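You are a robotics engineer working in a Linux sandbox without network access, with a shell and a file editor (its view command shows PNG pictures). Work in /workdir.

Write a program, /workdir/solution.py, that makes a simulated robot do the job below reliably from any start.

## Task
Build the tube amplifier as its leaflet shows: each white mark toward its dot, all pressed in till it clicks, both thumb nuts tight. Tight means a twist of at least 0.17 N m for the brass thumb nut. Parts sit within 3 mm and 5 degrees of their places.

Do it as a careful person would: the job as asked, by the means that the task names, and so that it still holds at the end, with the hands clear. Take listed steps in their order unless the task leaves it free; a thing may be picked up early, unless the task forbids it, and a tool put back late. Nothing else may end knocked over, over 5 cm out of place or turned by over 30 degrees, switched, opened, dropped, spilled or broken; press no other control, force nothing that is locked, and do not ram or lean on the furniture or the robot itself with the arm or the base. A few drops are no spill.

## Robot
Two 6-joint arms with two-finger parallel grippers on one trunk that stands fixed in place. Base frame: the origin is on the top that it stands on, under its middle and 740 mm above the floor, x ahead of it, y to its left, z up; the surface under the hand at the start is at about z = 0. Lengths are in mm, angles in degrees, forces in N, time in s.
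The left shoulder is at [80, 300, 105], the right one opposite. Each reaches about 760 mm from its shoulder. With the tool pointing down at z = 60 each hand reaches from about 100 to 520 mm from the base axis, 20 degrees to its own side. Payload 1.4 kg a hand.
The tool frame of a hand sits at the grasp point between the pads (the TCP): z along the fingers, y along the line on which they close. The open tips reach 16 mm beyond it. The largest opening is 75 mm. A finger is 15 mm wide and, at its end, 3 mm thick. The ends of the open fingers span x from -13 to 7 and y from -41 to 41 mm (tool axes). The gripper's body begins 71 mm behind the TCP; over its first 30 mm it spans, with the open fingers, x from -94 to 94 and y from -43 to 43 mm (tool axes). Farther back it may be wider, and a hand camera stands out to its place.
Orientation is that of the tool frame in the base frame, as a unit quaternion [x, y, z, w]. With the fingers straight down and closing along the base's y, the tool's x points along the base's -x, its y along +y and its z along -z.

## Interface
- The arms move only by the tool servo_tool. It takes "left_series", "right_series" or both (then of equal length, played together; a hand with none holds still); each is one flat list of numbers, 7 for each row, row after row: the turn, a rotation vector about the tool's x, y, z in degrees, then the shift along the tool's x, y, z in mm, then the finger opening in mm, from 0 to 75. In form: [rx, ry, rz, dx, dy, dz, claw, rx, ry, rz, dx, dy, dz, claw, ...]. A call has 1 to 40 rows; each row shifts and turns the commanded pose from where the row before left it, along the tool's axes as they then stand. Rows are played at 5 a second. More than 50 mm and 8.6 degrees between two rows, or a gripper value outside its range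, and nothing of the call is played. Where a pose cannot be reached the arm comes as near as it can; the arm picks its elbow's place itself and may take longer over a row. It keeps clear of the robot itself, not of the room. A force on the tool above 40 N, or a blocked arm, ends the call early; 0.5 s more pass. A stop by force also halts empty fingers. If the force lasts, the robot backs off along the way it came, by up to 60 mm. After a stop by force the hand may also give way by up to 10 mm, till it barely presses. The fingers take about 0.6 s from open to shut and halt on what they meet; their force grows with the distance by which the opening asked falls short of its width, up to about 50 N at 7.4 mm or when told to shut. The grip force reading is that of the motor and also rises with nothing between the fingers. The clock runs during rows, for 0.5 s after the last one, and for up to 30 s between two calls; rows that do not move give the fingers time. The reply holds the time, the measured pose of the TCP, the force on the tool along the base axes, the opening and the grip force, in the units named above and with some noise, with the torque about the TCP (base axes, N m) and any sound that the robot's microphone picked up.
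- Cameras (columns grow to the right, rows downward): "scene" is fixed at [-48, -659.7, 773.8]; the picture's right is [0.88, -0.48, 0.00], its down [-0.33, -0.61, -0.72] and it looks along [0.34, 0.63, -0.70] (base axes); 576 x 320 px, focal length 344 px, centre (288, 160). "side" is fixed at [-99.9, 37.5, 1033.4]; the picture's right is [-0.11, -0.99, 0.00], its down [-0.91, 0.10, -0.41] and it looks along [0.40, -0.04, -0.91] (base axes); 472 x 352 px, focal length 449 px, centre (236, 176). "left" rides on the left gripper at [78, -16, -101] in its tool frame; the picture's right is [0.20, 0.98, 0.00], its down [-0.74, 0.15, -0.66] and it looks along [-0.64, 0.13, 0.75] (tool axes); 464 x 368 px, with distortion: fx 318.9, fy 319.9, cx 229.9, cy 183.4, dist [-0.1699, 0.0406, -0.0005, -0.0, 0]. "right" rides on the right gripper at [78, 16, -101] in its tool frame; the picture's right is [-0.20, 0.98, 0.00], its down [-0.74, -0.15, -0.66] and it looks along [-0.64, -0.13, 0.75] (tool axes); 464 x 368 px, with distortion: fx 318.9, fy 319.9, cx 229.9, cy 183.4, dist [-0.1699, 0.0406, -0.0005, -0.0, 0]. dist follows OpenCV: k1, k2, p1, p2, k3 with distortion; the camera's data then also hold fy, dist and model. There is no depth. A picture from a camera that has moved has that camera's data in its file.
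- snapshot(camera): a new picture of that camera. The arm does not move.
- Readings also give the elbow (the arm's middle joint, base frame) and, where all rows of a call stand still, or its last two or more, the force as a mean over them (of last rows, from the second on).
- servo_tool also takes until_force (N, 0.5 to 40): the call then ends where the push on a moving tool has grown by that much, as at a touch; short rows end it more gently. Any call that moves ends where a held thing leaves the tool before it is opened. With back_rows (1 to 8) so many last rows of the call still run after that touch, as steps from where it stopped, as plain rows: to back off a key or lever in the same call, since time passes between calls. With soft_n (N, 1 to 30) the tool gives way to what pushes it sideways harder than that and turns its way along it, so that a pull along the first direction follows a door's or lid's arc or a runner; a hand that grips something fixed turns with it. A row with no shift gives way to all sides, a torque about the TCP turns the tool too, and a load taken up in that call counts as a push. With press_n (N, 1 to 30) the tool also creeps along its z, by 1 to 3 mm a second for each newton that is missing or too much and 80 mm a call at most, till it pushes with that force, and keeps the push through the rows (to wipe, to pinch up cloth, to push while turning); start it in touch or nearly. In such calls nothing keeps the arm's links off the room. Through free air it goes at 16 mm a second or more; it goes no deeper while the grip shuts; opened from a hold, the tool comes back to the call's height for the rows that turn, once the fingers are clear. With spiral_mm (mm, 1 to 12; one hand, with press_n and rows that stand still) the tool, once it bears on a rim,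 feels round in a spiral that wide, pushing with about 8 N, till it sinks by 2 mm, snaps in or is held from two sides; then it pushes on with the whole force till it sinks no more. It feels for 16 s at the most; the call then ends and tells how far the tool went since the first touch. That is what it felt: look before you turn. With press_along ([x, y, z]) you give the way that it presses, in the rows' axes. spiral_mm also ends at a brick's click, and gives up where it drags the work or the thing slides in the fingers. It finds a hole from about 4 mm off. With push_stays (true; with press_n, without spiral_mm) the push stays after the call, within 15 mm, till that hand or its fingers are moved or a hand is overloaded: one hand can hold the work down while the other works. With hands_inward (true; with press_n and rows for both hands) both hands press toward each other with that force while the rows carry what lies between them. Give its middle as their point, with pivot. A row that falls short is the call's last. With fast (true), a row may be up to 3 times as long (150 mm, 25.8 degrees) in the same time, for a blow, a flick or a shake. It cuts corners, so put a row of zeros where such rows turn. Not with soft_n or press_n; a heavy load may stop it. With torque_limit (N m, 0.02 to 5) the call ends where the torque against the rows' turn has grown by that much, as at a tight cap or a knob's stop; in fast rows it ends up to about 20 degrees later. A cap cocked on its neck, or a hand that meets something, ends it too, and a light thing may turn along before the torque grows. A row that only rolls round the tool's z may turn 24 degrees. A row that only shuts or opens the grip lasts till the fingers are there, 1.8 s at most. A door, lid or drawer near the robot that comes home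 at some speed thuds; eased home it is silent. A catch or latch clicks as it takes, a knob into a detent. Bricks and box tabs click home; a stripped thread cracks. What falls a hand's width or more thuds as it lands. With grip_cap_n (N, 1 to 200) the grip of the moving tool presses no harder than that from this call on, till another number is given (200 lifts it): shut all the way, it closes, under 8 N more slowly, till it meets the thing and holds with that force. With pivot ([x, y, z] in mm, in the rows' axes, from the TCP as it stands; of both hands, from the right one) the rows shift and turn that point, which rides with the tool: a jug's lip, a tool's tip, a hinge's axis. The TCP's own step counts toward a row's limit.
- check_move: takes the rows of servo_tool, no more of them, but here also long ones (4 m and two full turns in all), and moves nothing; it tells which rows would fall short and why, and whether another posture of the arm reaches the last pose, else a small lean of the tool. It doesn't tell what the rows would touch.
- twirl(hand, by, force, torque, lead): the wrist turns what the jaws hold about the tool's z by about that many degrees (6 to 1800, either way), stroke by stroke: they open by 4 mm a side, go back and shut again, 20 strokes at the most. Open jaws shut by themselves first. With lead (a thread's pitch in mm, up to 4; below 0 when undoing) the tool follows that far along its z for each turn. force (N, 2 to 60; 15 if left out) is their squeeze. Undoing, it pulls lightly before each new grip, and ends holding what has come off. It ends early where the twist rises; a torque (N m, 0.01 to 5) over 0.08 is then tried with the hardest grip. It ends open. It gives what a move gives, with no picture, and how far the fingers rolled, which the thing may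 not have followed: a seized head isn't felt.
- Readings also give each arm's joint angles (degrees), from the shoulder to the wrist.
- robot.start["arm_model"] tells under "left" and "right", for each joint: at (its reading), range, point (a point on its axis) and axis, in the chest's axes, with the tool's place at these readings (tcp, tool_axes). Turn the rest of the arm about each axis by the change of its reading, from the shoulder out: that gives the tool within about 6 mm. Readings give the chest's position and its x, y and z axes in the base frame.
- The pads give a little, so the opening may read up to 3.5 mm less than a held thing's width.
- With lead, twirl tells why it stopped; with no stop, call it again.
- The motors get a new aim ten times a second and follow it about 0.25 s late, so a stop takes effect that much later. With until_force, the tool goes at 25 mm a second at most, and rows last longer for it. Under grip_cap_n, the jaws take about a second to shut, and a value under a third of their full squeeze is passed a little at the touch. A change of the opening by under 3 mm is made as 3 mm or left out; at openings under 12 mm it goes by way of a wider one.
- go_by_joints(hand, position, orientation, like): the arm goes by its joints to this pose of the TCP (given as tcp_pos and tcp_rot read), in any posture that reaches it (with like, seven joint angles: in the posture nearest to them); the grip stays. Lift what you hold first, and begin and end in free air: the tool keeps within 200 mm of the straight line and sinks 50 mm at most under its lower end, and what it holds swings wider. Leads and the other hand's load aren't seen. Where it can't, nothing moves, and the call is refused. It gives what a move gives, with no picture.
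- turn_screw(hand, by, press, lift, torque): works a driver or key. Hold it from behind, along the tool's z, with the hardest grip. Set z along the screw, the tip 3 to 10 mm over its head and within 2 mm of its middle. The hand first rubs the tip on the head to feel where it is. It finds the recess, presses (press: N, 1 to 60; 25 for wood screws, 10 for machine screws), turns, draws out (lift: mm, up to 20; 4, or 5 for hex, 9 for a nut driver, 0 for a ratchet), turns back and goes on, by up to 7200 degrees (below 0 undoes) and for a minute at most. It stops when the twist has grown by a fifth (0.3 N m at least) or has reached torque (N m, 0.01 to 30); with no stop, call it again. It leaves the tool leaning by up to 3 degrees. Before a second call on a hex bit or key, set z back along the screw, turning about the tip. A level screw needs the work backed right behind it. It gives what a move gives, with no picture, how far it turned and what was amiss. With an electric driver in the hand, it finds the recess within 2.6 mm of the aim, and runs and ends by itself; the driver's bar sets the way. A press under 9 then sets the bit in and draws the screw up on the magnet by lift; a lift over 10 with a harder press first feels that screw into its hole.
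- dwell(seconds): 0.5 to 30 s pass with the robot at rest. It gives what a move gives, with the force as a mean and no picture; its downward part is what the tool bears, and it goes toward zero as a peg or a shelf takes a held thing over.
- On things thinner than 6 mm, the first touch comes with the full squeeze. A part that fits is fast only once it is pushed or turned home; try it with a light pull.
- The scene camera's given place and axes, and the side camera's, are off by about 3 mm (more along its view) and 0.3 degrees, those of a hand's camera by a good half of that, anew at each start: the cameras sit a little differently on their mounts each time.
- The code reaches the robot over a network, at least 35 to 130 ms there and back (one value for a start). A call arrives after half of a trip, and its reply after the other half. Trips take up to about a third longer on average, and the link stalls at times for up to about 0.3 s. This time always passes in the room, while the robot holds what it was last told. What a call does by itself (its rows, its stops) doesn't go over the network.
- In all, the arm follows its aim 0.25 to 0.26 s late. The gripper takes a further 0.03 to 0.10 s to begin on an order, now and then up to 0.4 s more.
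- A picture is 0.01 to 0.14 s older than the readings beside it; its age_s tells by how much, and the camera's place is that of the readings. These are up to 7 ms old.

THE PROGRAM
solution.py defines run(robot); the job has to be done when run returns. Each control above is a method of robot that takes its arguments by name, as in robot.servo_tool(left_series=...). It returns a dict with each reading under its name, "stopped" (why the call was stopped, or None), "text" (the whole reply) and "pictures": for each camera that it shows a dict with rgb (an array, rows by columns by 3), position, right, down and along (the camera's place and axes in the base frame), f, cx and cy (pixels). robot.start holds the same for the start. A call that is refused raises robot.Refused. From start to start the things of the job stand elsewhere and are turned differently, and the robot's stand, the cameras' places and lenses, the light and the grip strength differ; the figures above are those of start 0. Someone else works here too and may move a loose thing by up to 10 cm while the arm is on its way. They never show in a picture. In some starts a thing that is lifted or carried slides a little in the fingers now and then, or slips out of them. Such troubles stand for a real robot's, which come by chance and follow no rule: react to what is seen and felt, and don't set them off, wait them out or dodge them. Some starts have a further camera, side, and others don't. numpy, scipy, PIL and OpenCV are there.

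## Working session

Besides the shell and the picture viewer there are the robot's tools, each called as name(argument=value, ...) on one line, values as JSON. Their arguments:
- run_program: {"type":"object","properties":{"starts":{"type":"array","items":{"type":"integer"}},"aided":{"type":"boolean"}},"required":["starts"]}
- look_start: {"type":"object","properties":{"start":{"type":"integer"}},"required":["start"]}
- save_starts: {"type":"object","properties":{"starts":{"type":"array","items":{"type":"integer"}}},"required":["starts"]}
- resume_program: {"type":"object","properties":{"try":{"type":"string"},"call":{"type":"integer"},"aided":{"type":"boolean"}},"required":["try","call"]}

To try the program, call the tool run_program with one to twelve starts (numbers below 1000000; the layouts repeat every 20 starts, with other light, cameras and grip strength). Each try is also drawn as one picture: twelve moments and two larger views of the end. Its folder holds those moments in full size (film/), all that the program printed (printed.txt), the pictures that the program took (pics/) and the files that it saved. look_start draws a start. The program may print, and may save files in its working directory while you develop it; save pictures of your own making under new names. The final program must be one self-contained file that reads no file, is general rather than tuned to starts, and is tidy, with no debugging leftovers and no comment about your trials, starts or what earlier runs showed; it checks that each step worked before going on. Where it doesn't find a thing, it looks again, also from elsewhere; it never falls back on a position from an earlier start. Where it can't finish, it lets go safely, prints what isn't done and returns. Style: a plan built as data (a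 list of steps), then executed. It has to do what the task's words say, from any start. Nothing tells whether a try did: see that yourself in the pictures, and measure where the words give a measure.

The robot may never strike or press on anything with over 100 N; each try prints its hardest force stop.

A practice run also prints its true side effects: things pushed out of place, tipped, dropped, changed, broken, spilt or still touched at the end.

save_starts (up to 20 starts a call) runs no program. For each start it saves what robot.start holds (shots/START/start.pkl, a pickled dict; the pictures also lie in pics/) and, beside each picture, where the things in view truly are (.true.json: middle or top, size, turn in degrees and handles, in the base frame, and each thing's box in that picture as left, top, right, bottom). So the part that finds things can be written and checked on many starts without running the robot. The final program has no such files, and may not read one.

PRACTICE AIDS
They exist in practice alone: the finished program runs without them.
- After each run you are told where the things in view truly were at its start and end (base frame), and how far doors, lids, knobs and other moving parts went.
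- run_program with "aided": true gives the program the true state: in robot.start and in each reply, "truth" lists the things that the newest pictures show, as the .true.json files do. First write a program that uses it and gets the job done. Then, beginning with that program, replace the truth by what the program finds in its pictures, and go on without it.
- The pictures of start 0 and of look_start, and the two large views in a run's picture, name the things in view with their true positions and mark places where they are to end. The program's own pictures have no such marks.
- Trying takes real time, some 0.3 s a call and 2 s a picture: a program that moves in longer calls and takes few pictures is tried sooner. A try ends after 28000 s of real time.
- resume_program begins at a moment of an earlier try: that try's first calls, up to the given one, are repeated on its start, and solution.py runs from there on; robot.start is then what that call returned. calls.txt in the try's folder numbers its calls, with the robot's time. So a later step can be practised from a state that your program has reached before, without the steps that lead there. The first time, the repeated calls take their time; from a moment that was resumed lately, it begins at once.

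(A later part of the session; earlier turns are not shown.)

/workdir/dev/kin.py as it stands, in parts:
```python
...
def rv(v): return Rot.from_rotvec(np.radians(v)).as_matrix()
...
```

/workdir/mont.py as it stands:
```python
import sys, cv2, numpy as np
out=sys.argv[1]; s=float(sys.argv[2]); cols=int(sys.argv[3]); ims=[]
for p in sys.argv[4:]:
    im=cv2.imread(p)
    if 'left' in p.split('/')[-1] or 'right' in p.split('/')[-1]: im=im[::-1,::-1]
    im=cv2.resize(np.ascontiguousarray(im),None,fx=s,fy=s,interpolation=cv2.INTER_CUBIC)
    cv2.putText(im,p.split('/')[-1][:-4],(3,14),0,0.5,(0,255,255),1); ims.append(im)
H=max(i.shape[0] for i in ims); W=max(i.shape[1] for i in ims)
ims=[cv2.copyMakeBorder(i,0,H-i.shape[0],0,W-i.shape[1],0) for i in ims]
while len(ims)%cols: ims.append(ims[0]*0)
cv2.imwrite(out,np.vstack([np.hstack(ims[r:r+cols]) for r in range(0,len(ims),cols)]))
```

```bash
cd /workdir; R=runs/004_start8; cut -c1-150 $R/out.txt | awk 'NR<=32 || NR>55'; ls $R/pics/*_right.png | wc -l; python3 mont.py v/a.png 0.85 5 $(ls $R/pics/*_right.png | tail -n +2 | head -25)
```

```text
1.5 left [370. 296. 170.] err [ 1.3  0.6 -0.5] [-0.1  0.1  0.1] F [5.4, 1.1, 3.4] 75.0 0.1 None {}
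3.0 left [280. 296. 210.] err [ 2.6 -0.1  0. ] [-0.2 -0.1 -0. ] F [0.7, 1.4, -0.8] 75.0 0.1 None {}
4.2 right [ 370. -296.  170.] err [ 0.3  0.6 -1.8] [0.2 0.7 0. ] F [4.7, -0.7, 1.8] 75.0 0.1 None {}
5.7 right [ 280. -296.  210.] err [ 3.8 -0.1  0.4] [ 0.2  0.1 -0.1] F [3.4, -1.1, 2.9] 75.0 0.1 None {}
UNREACHABLE right [ 260. -260.  200.] -0.9342153533710018
UNREACHABLE right [ 260. -160.  210.] -1.2297356590812143
8.8 right [260. -90. 190.] err [ 1.  -1.1  0. ] [0.3 0.2 0.1] F [-2.4, -2.2, -2.6] 75.0 0.0 None {}
10.4 right [270. -30. 170.] err [-0.5 -1.3 -0.6] [0.3 0.3 0. ] F [-0.7, -2.0, -1.4] 75.0 0.0 None {}
11.9 right [310. -30. 150.] err [-3.3 -0.8  0. ] [0.1 0.6 0.1] F [-0.3, -1.5, 0.2] 75.0 0.0 None {}
13.9 right [310. -30. 150.] err [ 1.7 -0.7  1. ] [ 0.  -0.5 -0.4] F [-0.7, -0.6, 0.1] 75.0 0.0 None {}
15.9 right [310. -30. 150.] err [ 1.2 -0.5 -1.4] [-0.6  0.2 -0.2] F [1.5, 1.4, 1.5] 75.0 0.1 None {}
19.1 right [330. -60. 130.] err [1.2 2.6 3. ] [ 0.7 -0.3  0.5] F [-0.5, -0.5, -0.2] 75.0 0.0 None {}
21.2 right [330. -60. 130.] err [ 0.2  0.1 -1.7] [-0.1  0.3  0.1] F [0.0, 0.2, -0.7] 75.0 0.0 None {}
23.2 right [370. -60. 140.] err [-0.8 -1.5  0.5] [-0.2 -0.1 -0. ] F [-2.0, 0.1, -1.1] 75.0 0.1 None {}
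24.4 right [400. -60. 150.] err [-0.5  1.5  0.9] [ 0.2  0.2 -0.1] F [1.8, 0.5, 1.7] 75.0 0.0 None {}
26.4 right [400. -60. 150.] err [ 1.2 -0.1  1.6] [ 0.1 -0.4 -0.3] F [0.5, 0.2, 0.9] 75.0 0.0 None {}
28.2 right [330. -50. 170.] err [ 1.5  1.3 -2. ] [ 0.1  0.1 -0.1] F [1.7, 1.7, 0.2] 75.0 0.0 None {}
30.0 right [250. -30. 150.] err [ 3.  -0.3 -0.6] [-0.1 -0.1  0.1] F [1.5, -0.3, -0.3] 75.0 0.1 None {}
31.9 right [220.  10. 140.] err [ 1.  -0.9  0.5] [ 0.1 -0.1 -0.6] F [-0.4, -1.4, -0.9] 75.0 0.0 None {}
33.9 right [220. -90. 140.] err [0.4 0.4 0.4] [-0.5  0.3  0.5] F [0.8, 1.0, 1.7] 75.0 0.0 None {}
35.5 right [ 240. -160.  130.] err [ 0.8 -0.2  0.4] [-0.5  0.3  0.1] F [0.8, 0.1, 0.6] 75.0 0.1 None {}
37.5 right [ 230. -160.  100.] err [0.9 0.1 0.9] [-0.1 -0.2 -0.3] F [2.9, 0.6, 1.3] 75.0 0.0 None {}
39.6 right [ 220. -260.  120.] err [2.7 1.7 0.8] [ 0.1 -0.2  0.1] F [0.9, 0.4, 0.3] 75.0 0.0 None {}
41.0 right [ 260. -280.  110.] err [-2.8  1.8 -0.6] [-0.1  0.3 -0.1] F [-0.1, -0.9, -0.9] 75.0 0.0 None {}
42.8 right [ 260. -360.  110.] err [-1.4  1.1  0. ] [-0.2  0.2 -0.1] F [-1.3, 0.5, -0.9] 75.0 0.0 None {}
44.4 right [ 320. -360.  140.] err [ 0.4 -0.4 -0.6] [-0.3 -0.3  0. ] F [-1.8, 0.3, -1.6] 75.0 0.1 None {}
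46.2 right [ 330. -280.  160.] err [ 0.5  0.8 -0.7] [0.2 0.3 0. ] F [2.8, -0.8, 0.8] 75.0 0.2 None {}
48.0 right [ 380. -330.  150.] err [-1.2 -0.3  1.9] [-0.5  0.2 -0. ] F [1.4, 1.2, 1.3] 75.0 0.0 None {}
50.2 right [ 280. -296.  210.] err [ 2.   0.7 -0.4] [0.3 0.1 0. ] F [1.3, -0.5, 0.9] 75.0 0.0 None {}
UNREACHABLE left [260. 200. 200.] -0.8911107050798961
UNREACHABLE left [260. 100. 210.] -2.5967807128698297
UNREACHABLE left [260.  30. 190.] -0.4663795377661728
89.8 right [ 440. -170.  270.] err [-1.6  0.9  1.9] [-0.1  0.   0.1] F [-1.1, 0.6, 1.2] 75.0 0.0 None {}
91.0 right [ 490. -170.  290.] err [-2.   0.1 -0.7] [0.1 0.4 0.3] F [-3.7, -1.1, -3.7] 75.0 0.1 None {}
28
```

View /workdir/v/a.png

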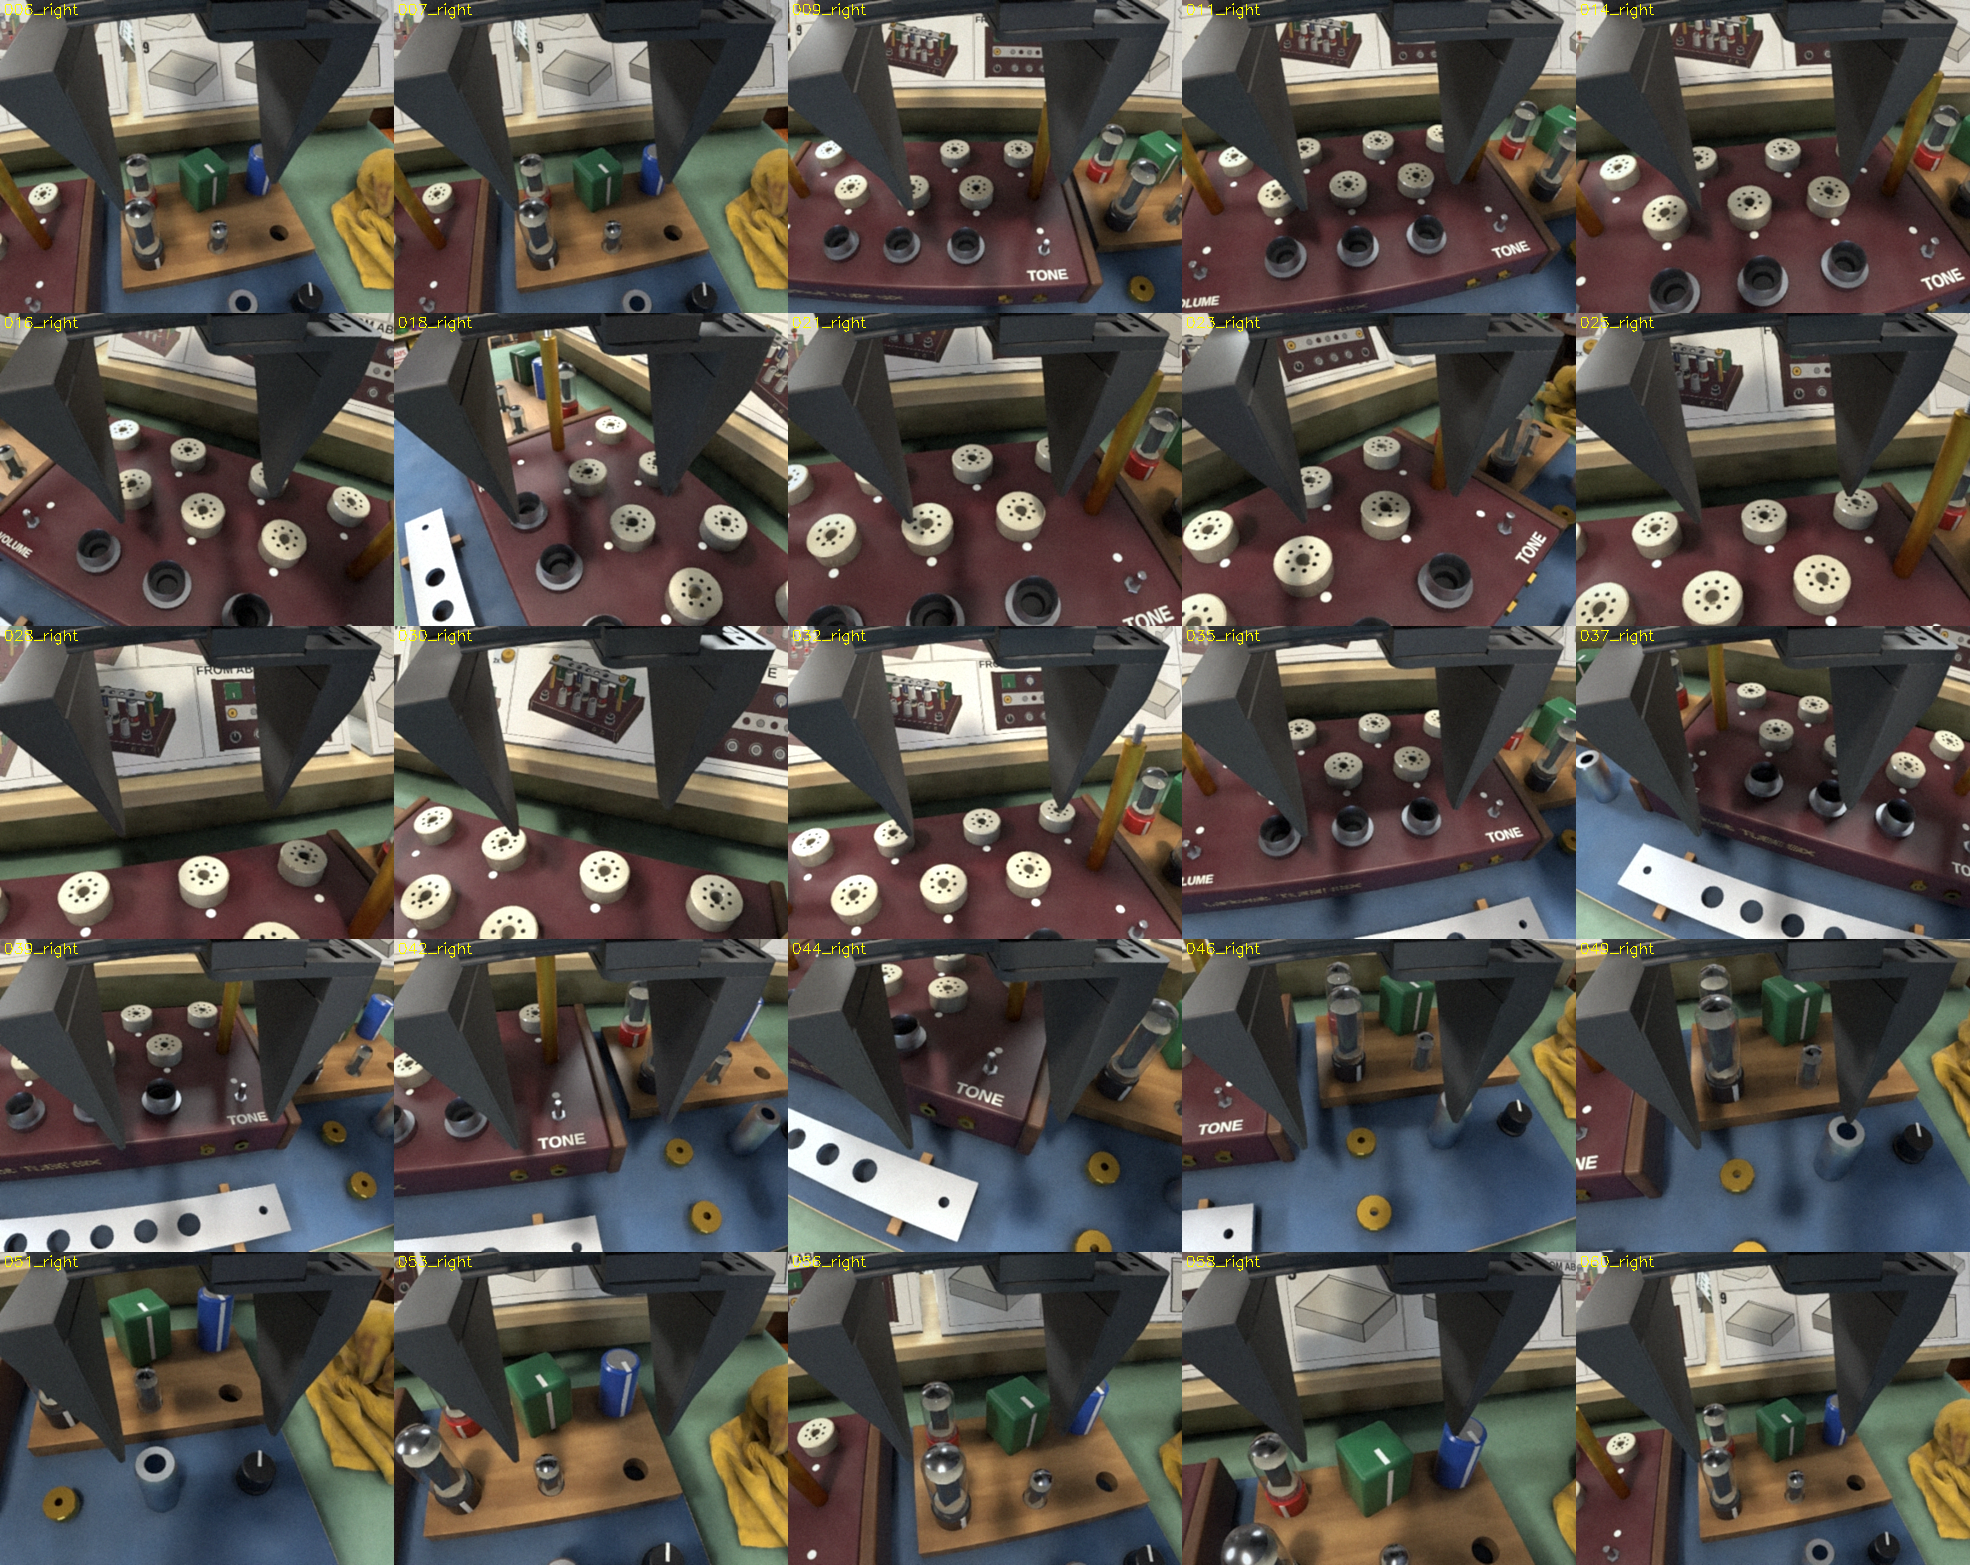

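```bash
cd /workdir; R=runs/004_start8/pics; ls $R/*right.png | tail -2; python3 - <<'E'
import cv2, numpy as np, glob
R='runs/004_start8/pics/'
def c(f,x0,y0,x1,y1,s):
    im=np.ascontiguousarray(cv2.imread(f)[::-1,::-1][y0:y1,x0:x1]); return cv2.resize(im,None,fx=s,fy=s,interpolation=cv2.INTER_CUBIC)
f=sorted(glob.glob(R+'*right.png'))
a=np.hstack([c(f[-1],0,40,310,260,2),c(f[-2],0,40,310,260,2),c('runs/003_start0/pics/026_right.png',200,220,407,367,3)[:440,:620]])
b=np.hstack([c(R+'023_right.png',100,170,307,317,3)[:440,:620],c(R+'021_right.png',257,220,464,367,3)[:440,:620],c(R+'051_right.png',40,200,350,368,2.62)[:440,:620]])
cv2.imwrite('v/a.png',np.vstack([a,b]))
E
```

```text
runs/004_start8/pics/112_right.png
runs/004_start8/pics/114_right.png
```

View /workdir/v/a.png

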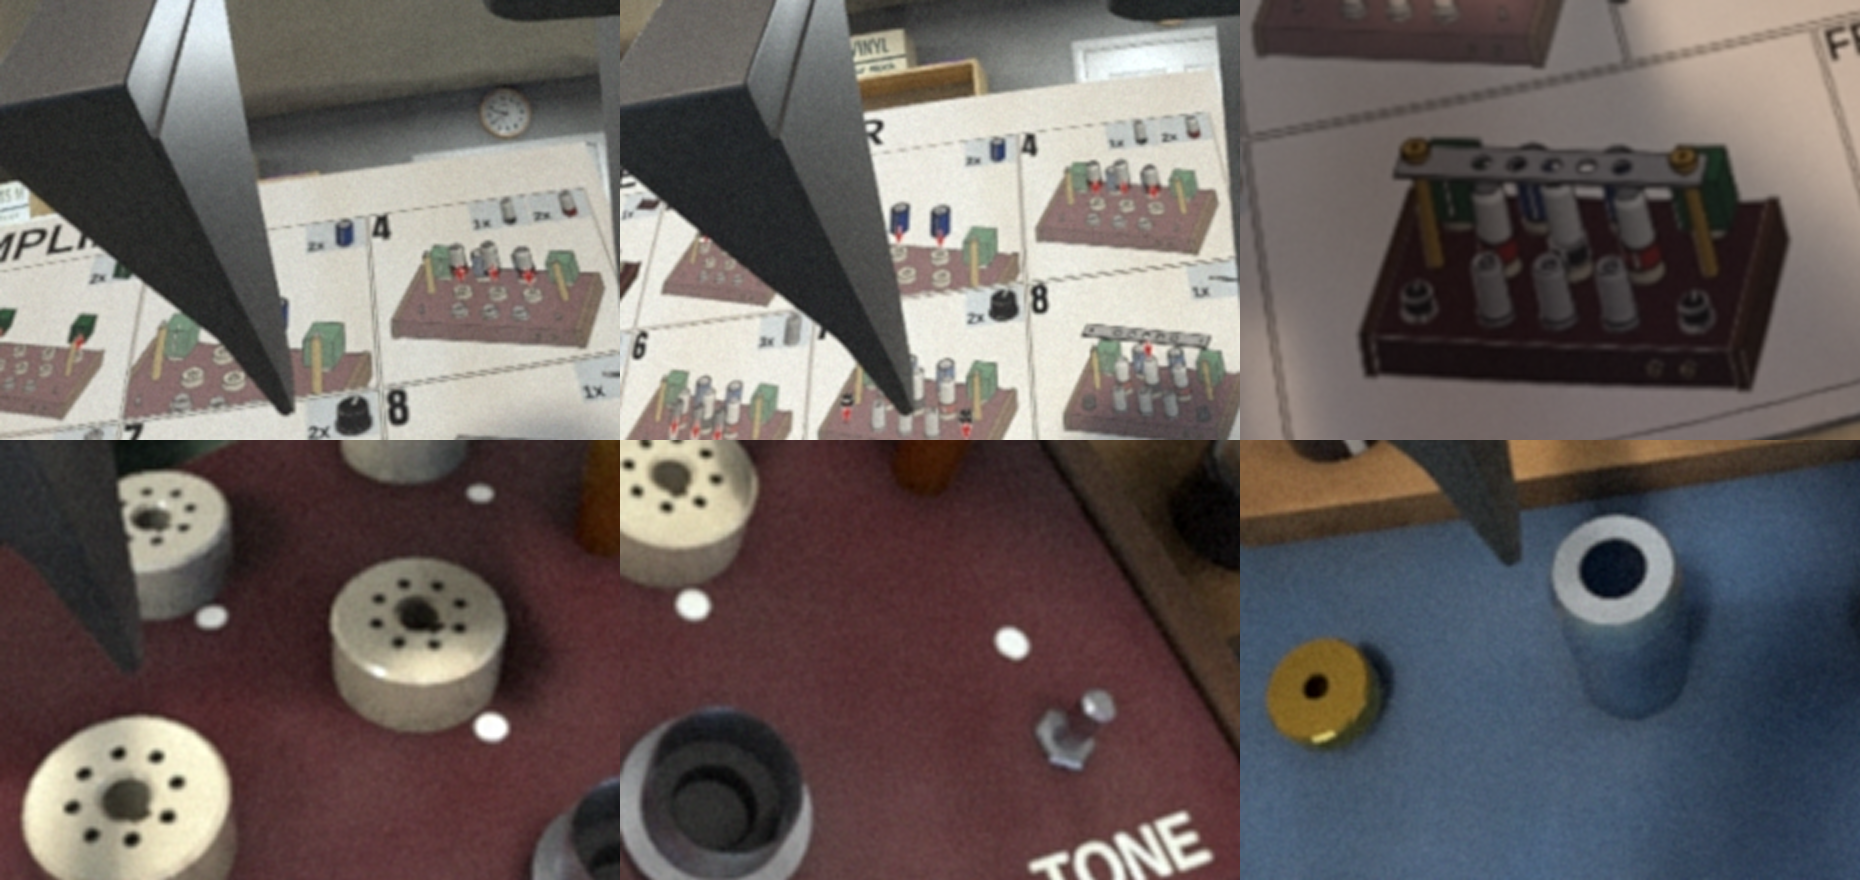

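```bash
cd /workdir/dev; cat > cam.py <<'E'
import numpy as np, cv2
from kin import *
class Cam:
    def __init__(s,pic,R=None,p=None):
        s.pic=pic; s.rgb=pic['rgb']; s.f=np.array([pic['f'],pic.get('fy',pic['f'])]); s.c=np.array([pic['cx'],pic['cy']])
        s.dist=np.array(pic.get('dist',[0]*5),float)
        s.R=Rot.from_matrix(np.array([pic['right'],pic['down'],pic['along']]).T).as_matrix() if R is None else R
        s.p=np.array(pic['position'],float) if p is None else p
    def moved(s,d): return Cam(s.pic,rv(d[3:])@s.R,s.p+d[:3])
    def proj(s,P):
        Q=(np.asarray(P,float)-s.p)@s.R; z=np.maximum(Q[...,2:],1); u=np.clip(Q[...,:2]/z,-1.6,1.6); r2=(u*u).sum(-1,keepdims=True)
        k1,k2,p1,p2,k3=s.dist; x=u[...,:1]; y=u[...,1:]
        d=u*(1+r2*(k1+r2*(k2+r2*k3)))+np.concatenate([2*p1*x*y+p2*(r2+2*x*x),p1*(r2+2*y*y)+2*p2*x*y],-1)
        return d*s.f+s.c
    def ray(s,uv):
        d=(np.asarray(uv,float)-s.c)/s.f; u=d.copy(); k1,k2,p1,p2,k3=s.dist
        for _ in range(12):
            r2=(u*u).sum(-1,keepdims=True); x=u[...,:1]; y=u[...,1:]
            u=(d-np.concatenate([2*p1*x*y+p2*(r2+2*x*x),p1*(r2+2*y*y)+2*p2*x*y],-1))/(1+r2*(k1+r2*(k2+r2*k3)))
        return np.concatenate([u,np.ones_like(u[...,:1])],-1)@s.R.T
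    def on_z(s,uv,z):
        r=s.ray(uv); return s.p+r*((z-s.p[2])/r[...,2:])
def find_dots(rgb):
    g=rgb.astype(np.float32).min(2); g=cv2.GaussianBlur(g,(0,0),0.7)
    op=cv2.morphologyEx(g,cv2.MORPH_OPEN,cv2.getStructuringElement(cv2.MORPH_ELLIPSE,(21,21)))
    th=g-op; out=[]
    n,lab,st,ce=cv2.connectedComponentsWithStats(((g>1.7*op+10)&(th>35)).astype(np.uint8))
    for i in range(1,n):
        x,y,w,h,a=st[i]
        if a<8 or a>330 or x<4 or y<4 or x+w>g.shape[1]-4 or y+h>g.shape[0]-4 or a<0.6*w*h or max(w,h)>2.2*min(w,h): continue
        sub=g[y-3:y+h+3,x-3:x+w+3]; ring=np.r_[sub[0],sub[-1],sub[:,0],sub[:,-1]]; bg=np.median(ring); pk=sub.max()
        c=rgb[y-3:y+h+3,x-3:x+w+3].astype(float); rc=np.median(np.r_[c[0],c[-1],c[:,0],c[:,-1]],0)
        if rc[0]<1.15*rc[1] or np.percentile(ring,90)>bg+0.3*(pk-bg): continue
        wgt=np.clip((sub-bg)/(pk-bg)*2.5-0.75,0,1); yy,xx=np.mgrid[y-3:y+h+3,x-3:x+w+3]
        out.append(((wgt*xx).sum()/wgt.sum(),(wgt*yy).sum()/wgt.sum(),wgt.sum()))
    return np.array(out).reshape(-1,3)
E
python3 - <<'E'
import pickle
from cam import *
np.set_printoptions(suppress=True,linewidth=200,precision=1)
for s in (0,8,6):
    d=pickle.load(open(f'../shots/{s}/start.pkl','rb')); c=Cam(d['pictures']['side'])
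    px=find_dots(c.rgb); print(s); print(c.on_z(px[:,:2],55)[:,:2].T-np.array([[355],[-30]]))
L=pickle.load(open('../runs/004_start8/log.pkl','rb'))
for l in L[2:16]:
    c=Cam(l['pic']); px=find_dots(c.rgb); print(l['cam'],[tuple(int(v) for v in q) for q in c.on_z(px[:,:2],55)[:,:2]-[355,-30]])
E
```

```text
0
[[  69.2   71.2   73.    83.5   35.9    8.9   10.8   36.6    9.2   10.8  -39.   -38.3  -83.1]
 [-155.7   36.7  112.4  232.4 -119.  -245.7  -70.3  112.3   -3.9   62.1 -129.   122.7 -129.2]]
8
[[ 268.   264.8  213.9   69.4   68.4   68.3   34.2    8.4    7.8   34.4   39.9    7.9  -40.8  -40.4]
 [ 338.1 -172.3 -170.3  117.1   40.8  -41.3  115.5   66.2   -0.1 -115.4 -221.6  -66.5  125.4 -125.6]]
6
[[  71.3   36.4   10.1   -8.5    9.6    9.1   36.6   17.8  -38.5  -38.7  -82.5]
 [ 121.1  119.    69.8  233.4    3.5  -62.9 -112.2 -238.5  129.3 -122.5 -123. ]]
right [(-54, -115), (-42, -111), (-17, -49), (-14, 19), (-11, 91), (35, -101), (49, 148), (47, -23), (334, -182), (337, -156), (341, -127)]
right [(-47, 160), (-35, 150), (-14, 83), (-58, -123), (-18, 13), (-45, -112), (-21, -53), (45, 138), (47, 56), (42, -27), (339, -199), (343, -171), (509, 72)]
right [(-13, 81), (-58, -127), (-16, 10), (-44, -115), (-19, -56), (46, 136), (49, 52), (44, -31), (32, -106), (363, -191), (569, 72), (745, 155), (735, 73)]
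right [(-22, -52), (-20, 14), (29, -103), (-56, 171), (-39, 153), (40, -27), (44, 58), (332, -149)]
right [(40, -25), (-20, 17), (-19, 89), (-91, 141), (44, 61), (-41, 159), (40, 147)]
right [(-60, -127), (-13, 82), (-16, 10), (-43, -117), (-18, -57), (50, 54), (45, -32)]
right [(-17, 9), (49, 52), (-19, -58), (-61, -133), (-43, -118), (45, -33), (33, -109), (395, -235), (390, -269), (384, -302)]
right [(49, 55), (45, -31), (35, -108), (50, -211), (380, -193)]
right [(45, -32), (35, -109)]
right [(44, -29), (46, 58), (41, 145), (325, -211), (328, -178), (332, -145)]
right [(-59, -124), (-17, 13), (-43, -114), (-19, -54), (44, 141), (48, 57), (44, -28), (33, -105), (348, -174), (345, -202), (620, -272)]
right [(-105, 70), (-35, 149), (-59, -124), (-16, 84), (-47, -113), (-19, 12), (-22, -54), (43, 139), (47, 54), (40, -29)]
right [(-39, -54), (-28, -53), (20, -101), (-45, 156), (-19, 80), (-38, 146), (39, 53), (39, 134), (352, -173)]
right [(-5, 87), (-15, -54), (28, 108), (-15, -284), (35, -106), (49, -28)]
```

```bash
cd /workdir/dev; cat > ba1.py <<'E'
import pickle, itertools
from cam import *
from scipy.optimize import least_squares
np.set_printoptions(suppress=True,linewidth=200,precision=2)
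C=np.array([355,-30,0.]); Z=55.
D=np.array([(33,115),(39,41),(39,-41),(33,-115),(-21,66),(-21,0),(-21,-66),(-40,125),(-40,-125)],float)
L=pickle.load(open('../runs/004_start8/log.pkl','rb'))
def w3(D): return np.c_[D,np.full(len(D),Z)]+C
obs=[]
for k,l in enumerate(L):
    c=Cam(l['pic']); px=find_dots(c.rgb)[:,:2]
    if len(px)<4: continue
    q=c.on_z(px,Z)[:,:2]-C[:2]; ok=(abs(q[:,0])<110)&(abs(q[:,1])<200); px=px[ok]; q=q[ok]@[1,1j]; m=D@[1,1j]; best=(0,)
    for i,j in itertools.combinations(range(len(q)),2):
        for a,b in itertools.permutations(range(9),2):
            s=(m[a]-m[b])/(q[i]-q[j])
            if abs(s-1)>0.2: continue
            t=(q-q[i])*s+m[a]
            if abs((t-q).mean())>40: continue
            d=abs(t[:,None]-m[None]); sc=np.clip(1-(d.min(1)/12)**2,0,1).sum()
            if sc>best[0]: best=(sc,d.argmin(1),d.min(1)<10)
    if best[0]>3.2: obs.append((k,c,px[best[2]],best[1][best[2]]))
print(len(obs))
def mk(v): return np.array([(v[0],115),(v[1],v[2]),(v[1],-v[2]),(v[0],-115),(-21,v[3]),(-21,0),(-21,-v[3]),(v[4],v[5]),(v[4],-v[5])])
def res(x):
    P=w3(mk(x[:6])); return np.concatenate([np.r_[(c.moved(x[6+6*i:12+6*i]).proj(P[ix])-px).ravel(),x[6+6*i:12+6*i]*[.003,.003,.003,.01,.01,.01]] for i,(k,c,px,ix) in enumerate(obs)])
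r=least_squares(res,np.r_[33,39,41,66,-40,125,np.zeros(6*len(obs))],loss='soft_l1',f_scale=0.3)
print(r.x[:6]); P=w3(mk(r.x[:6])); out={}
for i,(k,c,px,ix) in enumerate(obs):
    d=r.x[6+6*i:12+6*i]; c2=c.moved(d); h=L[k]['cam']; tcp=np.array(L[k]['read'][h+'_tcp_pos'])
    print(k,h,len(px),'rms %.2f'%np.sqrt(((c2.proj(P[ix])-px)**2).mean()),tcp,'cam',d[:3].round(1),'tcp',(c2.p+rv(d[3:])@(tcp-c.p)-tcp).round(1),'rot',d[3:].round(1)); out[k]=d
pickle.dump(out,open('ba1.pkl','wb'))
E
python3 ba1.py
```

```text
18
[ 31.91  38.89  39.95  65.01 -42.5  124.97]
2 right 8 rms 3.61 [261.  -91.1 190. ] cam [ 5.3 -2.8 -8.4] tcp [ 4.7 -7.8 -9. ] rot [-3.2  0.4  0. ]
3 right 8 rms 0.10 [269.5 -31.3 169.4] cam [ 5.6 -3.1 -9.8] tcp [ 5.3 -8.  -9.2] rot [-3.2  0.2  0.1]
4 right 8 rms 0.27 [306.7 -30.8 150. ] cam [ 3.8 -1.5 -9.4] tcp [ 3.3 -6.2 -9. ] rot [-3.3  0.4  0.2]
5 right 6 rms 0.06 [311.7 -30.7 151. ] cam [ 4.8 -1.6 -6. ] tcp [ 4.6 -7.3 -8.3] rot [-3.4  0.2 -0. ]
6 right 6 rms 0.09 [311.2 -30.5 148.6] cam [ 4.6 -2.2 -3.9] tcp [ 4.1 -7.3 -8.8] rot [-3.3  0.3  0.1]
7 right 6 rms 0.05 [331.2 -57.4 133. ] cam [ 3.3 -0.3 -8.8] tcp [ 2.3 -5.2 -8.9] rot [-3.2  0.6  0.3]
8 right 6 rms 0.04 [330.2 -59.9 128.3] cam [  4.2  -2.4 -12. ] tcp [ 3.4 -7.  -9.4] rot [-3.2  0.7  0.1]
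12 right 7 rms 0.05 [331.5 -48.7 168. ] cam [ 4.7 -2.3 -9.6] tcp [ 3.9 -6.8 -9.7] rot [-3.2  0.6 -0.1]
13 right 8 rms 0.77 [253.  -30.3 149.4] cam [  6.5  -2.5 -10.4] tcp [ 6.6 -8.1 -9.4] rot [-3.3  0.   0.2]
14 right 6 rms 0.03 [221.    9.1 140.5] cam [ 6.5 -2.  -8. ] tcp [ 7.6 -7.7 -8.4] rot [-3.3 -0.7  0.2]
15 right 4 rms 0.01 [220.4 -89.6 140.4] cam [ 4.8 -1.7 -9.6] tcp [ 4.6 -7.2 -8.8] rot [-3.4  0.2  0.4]
31 left 6 rms 0.03 [311.1 -28.9 150.2] cam [ 1.7 -2.6 -5. ] tcp [ 1.6 -2.7 -5. ] rot [ 1.2 -2.  -2.2]
32 left 7 rms 0.58 [328.5   0.2 127.6] cam [-5.   1.3 -7.7] tcp [-1.7 -0.8 -5. ] rot [ 1.3 -1.5 -2.9]
33 left 6 rms 0.05 [330.9  -0.4 127.4] cam [-6.   1.4 -8.1] tcp [-1.9  0.7 -5. ] rot [ 1.6 -1.1 -2.4]
37 left 8 rms 0.07 [329.8 -10.1 167.4] cam [-3.6  1.9 -7.4] tcp [-1.1  0.2 -4.4] rot [ 1.7 -1.4 -2.3]
38 left 8 rms 0.07 [329.8 -10.1 167.4] cam [-3.5  1.9 -7.4] tcp [-1.   0.2 -4.4] rot [ 1.7 -1.4 -2.3]
39 left 8 rms 0.07 [329.8 -10.1 167.4] cam [-3.5  1.9 -7.4] tcp [-1.   0.2 -4.4] rot [ 1.7 -1.4 -2.3]
40 left 7 rms 3.73 [220.2  30.9 139.7] cam [ 10.8 -30.8 -21. ] tcp [ 12.9 -17.4 -16.1] rot [ 5.3 -2.   3.1]
```

```bash
cd /workdir/dev; cat > edge0.py <<'E'
import pickle
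from cam import *
from scipy.optimize import least_squares
np.set_printoptions(suppress=True,linewidth=200,precision=2)
def circle(c,r,a0=0,a1=360,n=24):
    a=np.radians(a0+(a1-a0)*(np.arange(n)+.5)/n); u=np.c_[np.cos(a),np.sin(a),0*a]
    return np.array(c)+r*u,np.c_[-u[:,1],u[:,0],0*a]
def line(a,b,n=10):
    a=np.array(a,float);b=np.array(b,float); t=((np.arange(n)+.5)/n)[:,None]
    return a+(b-a)*t,np.tile((b-a)/np.linalg.norm(b-a),(n,1))
def sides(cam,c,r,z0,z1,n=8):
    d=cam.p[:2]-c[:2]; a=np.arctan2(d[1],d[0]); b=np.arccos(r/np.linalg.norm(d)); o=[]
    for s in(1,-1):
        q=np.array(c[:2])+r*np.array([np.cos(a+s*b),np.sin(a+s*b)]); o.append(line([*q,z0],[*q,z1],n))
    return cat(o)
def front(cam,c,r,span=80,n=12,back=False):
    d=cam.p[:2]-c[:2]; a=np.degrees(np.arctan2(d[1],d[0]))+180*back; return circle(c,r,a-span,a+span,n)
def cat(o): return np.vstack([a for a,b in o]),np.vstack([b for a,b in o])
def measure(cam,P,T,reach):
    im=cv2.GaussianBlur(cam.rgb.astype(np.float32),(0,0),0.7)
    u=cam.proj(P); t=cam.proj(P+0.1*T)-u; t/=np.linalg.norm(t,axis=1)[:,None]+1e-9; n=np.c_[t[:,1],-t[:,0]]
    s=np.arange(-reach-1,reach+1.01,0.25); q=(u[:,None]+n[:,None]*s[None,:,None]).astype(np.float32)
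    pr=sum(cv2.remap(im,q[...,0]+k*t[:,:1].astype(np.float32),q[...,1]+k*t[:,1:].astype(np.float32),cv2.INTER_CUBIC) for k in(-1,0,1))/3
    g=np.linalg.norm(pr[:,6:]-pr[:,:-6],axis=2); s=s[3:-3]; k=g.argmax(1); H,W=im.shape[:2]
    ok=(k>0)&(k<len(s)-1)&(g.max(1)>8)&(u[:,0]>5)&(u[:,1]>5)&(u[:,0]<W-5)&(u[:,1]<H-5)&((P-cam.p)@cam.R[:,2]>20)
    return u+n*s[k][:,None],n,ok
def draw(cam,P,s=3,col=(0,255,255),im=None):
    if im is None: im=cv2.resize(np.ascontiguousarray(cam.rgb[::-1,::-1,::-1]),None,fx=s,fy=s,interpolation=cv2.INTER_CUBIC)
    H,W=cam.rgb.shape[:2]
    for u in cam.proj(P): cv2.circle(im,(int(((W-1-u[0]+.5)*s-.5)*16),int(((H-1-u[1]+.5)*s-.5)*16)),16,col,-1,cv2.LINE_AA,4)
    return im
def fit(cams,model,x,reaches=(8,5,3,2,2)):
    x0=np.array(x,float); x=x0.copy()
    for re in reaches:
        M=[measure(c,*model(c,x),re) for c in cams]
        def res(x): return np.concatenate([(((c.proj(model(c,x)[0])-u)*n).sum(1))[ok] for c,(u,n,ok) in zip(cams,M)]+[(x-x0)*.01])
        r=least_squares(res,x,loss='cauchy',f_scale=re/6); x=r.x
    return x,len(r.fun),np.median(abs(r.fun))
E
cat > ba2.py <<'E'
from edge0 import *
L=pickle.load(open('../runs/004_start8/log.pkl','rb')); D=pickle.load(open('ba1.pkl','rb'))
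cams={k:Cam(L[k]['pic']).moved(D[k]+[-355,30,-55,0,0,0]) for k in (3,4,5,6,7,8,12,14,15,31,33,37)}
cs=list(cams.values()); P=[]
def go(name,model,x,**k):
    x,n,e=fit(cs,model,x,**k); print(name,x,n,round(e,2)); P.append((model,x))
for c0 in [(62,115),(62,40),(62,-40),(62,-115),(2,65),(2,0),(2,-65)]:
    go('sock',lambda c,x:cat([front(c,np.r_[x[:2],x[2]],x[3],back=True),sides(c,x[:2],x[3],2,x[2]-2,3),front(c,np.r_[x[:2],0],x[3])]),[*c0,14,15])
for y in(55,0,-55):
    go('flange',lambda c,x:front(c,np.r_[x[:2],x[2]],x[3],span=110,n=20),[-58,y,1,17])
    go('collar',lambda c,x:circle(np.r_[x[:2],x[2]],x[3]),[-58,y,14,12.5])
for y in(130,-130):
    go('post',lambda c,x:sides(c,x[:2],x[2],10,100,20),[2,y,6],reaches=(12,8,5,3,2))
go('front',lambda c,x:line([x[0],-140,x[1]],[x[0],140,x[1]],40),[-93,0])
go('back',lambda c,x:line([x[0],-140,x[1]],[x[0],140,x[1]],40),[97,0])
ims=[draw(cams[k],np.vstack([m(cams[k],x)[0] for m,x in P]),2) for k in (4,6,8,14)]
cv2.imwrite('../v/a.png',np.vstack([np.hstack(ims[:2]),np.hstack(ims[2:])]))
E
python3 ba2.py
```

```text
sock [ 59.75 114.51  15.05  16.52] 225 0.22
sock [59.96 39.98 14.63 16.76] 254 0.25
sock [ 59.99 -39.73  14.59  16.76] 293 0.25
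sock [  59.83 -114.43   14.77   16.72] 256 0.23
sock [ 0.12 64.83 14.51 16.72] 255 0.24
sock [ 8.26  0.99  5.62 16.41] 202 0.72
sock [  0.25 -64.71  14.31  16.84] 323 0.24
flange [-61.35  56.03   6.64  16.06] 135 0.02
collar [-61.44  55.94  18.88  11.29] 181 0.29
flange [-61.32   0.09   6.62  16.04] 136 0.23
collar [-61.31   0.11  18.67  11.32] 164 0.48
flange [-61.31 -55.85   6.67  16.06] 140 0.02
collar [-61.43 -55.58  18.95  11.19] 186 0.43
post [  0.7  125.13   6.76] 155 0.47
post [   0.46 -124.58    6.82] 243 0.45
front [-96.    -0.04] 158 0.26
back [91.55 -0.44] 276 0.27
```

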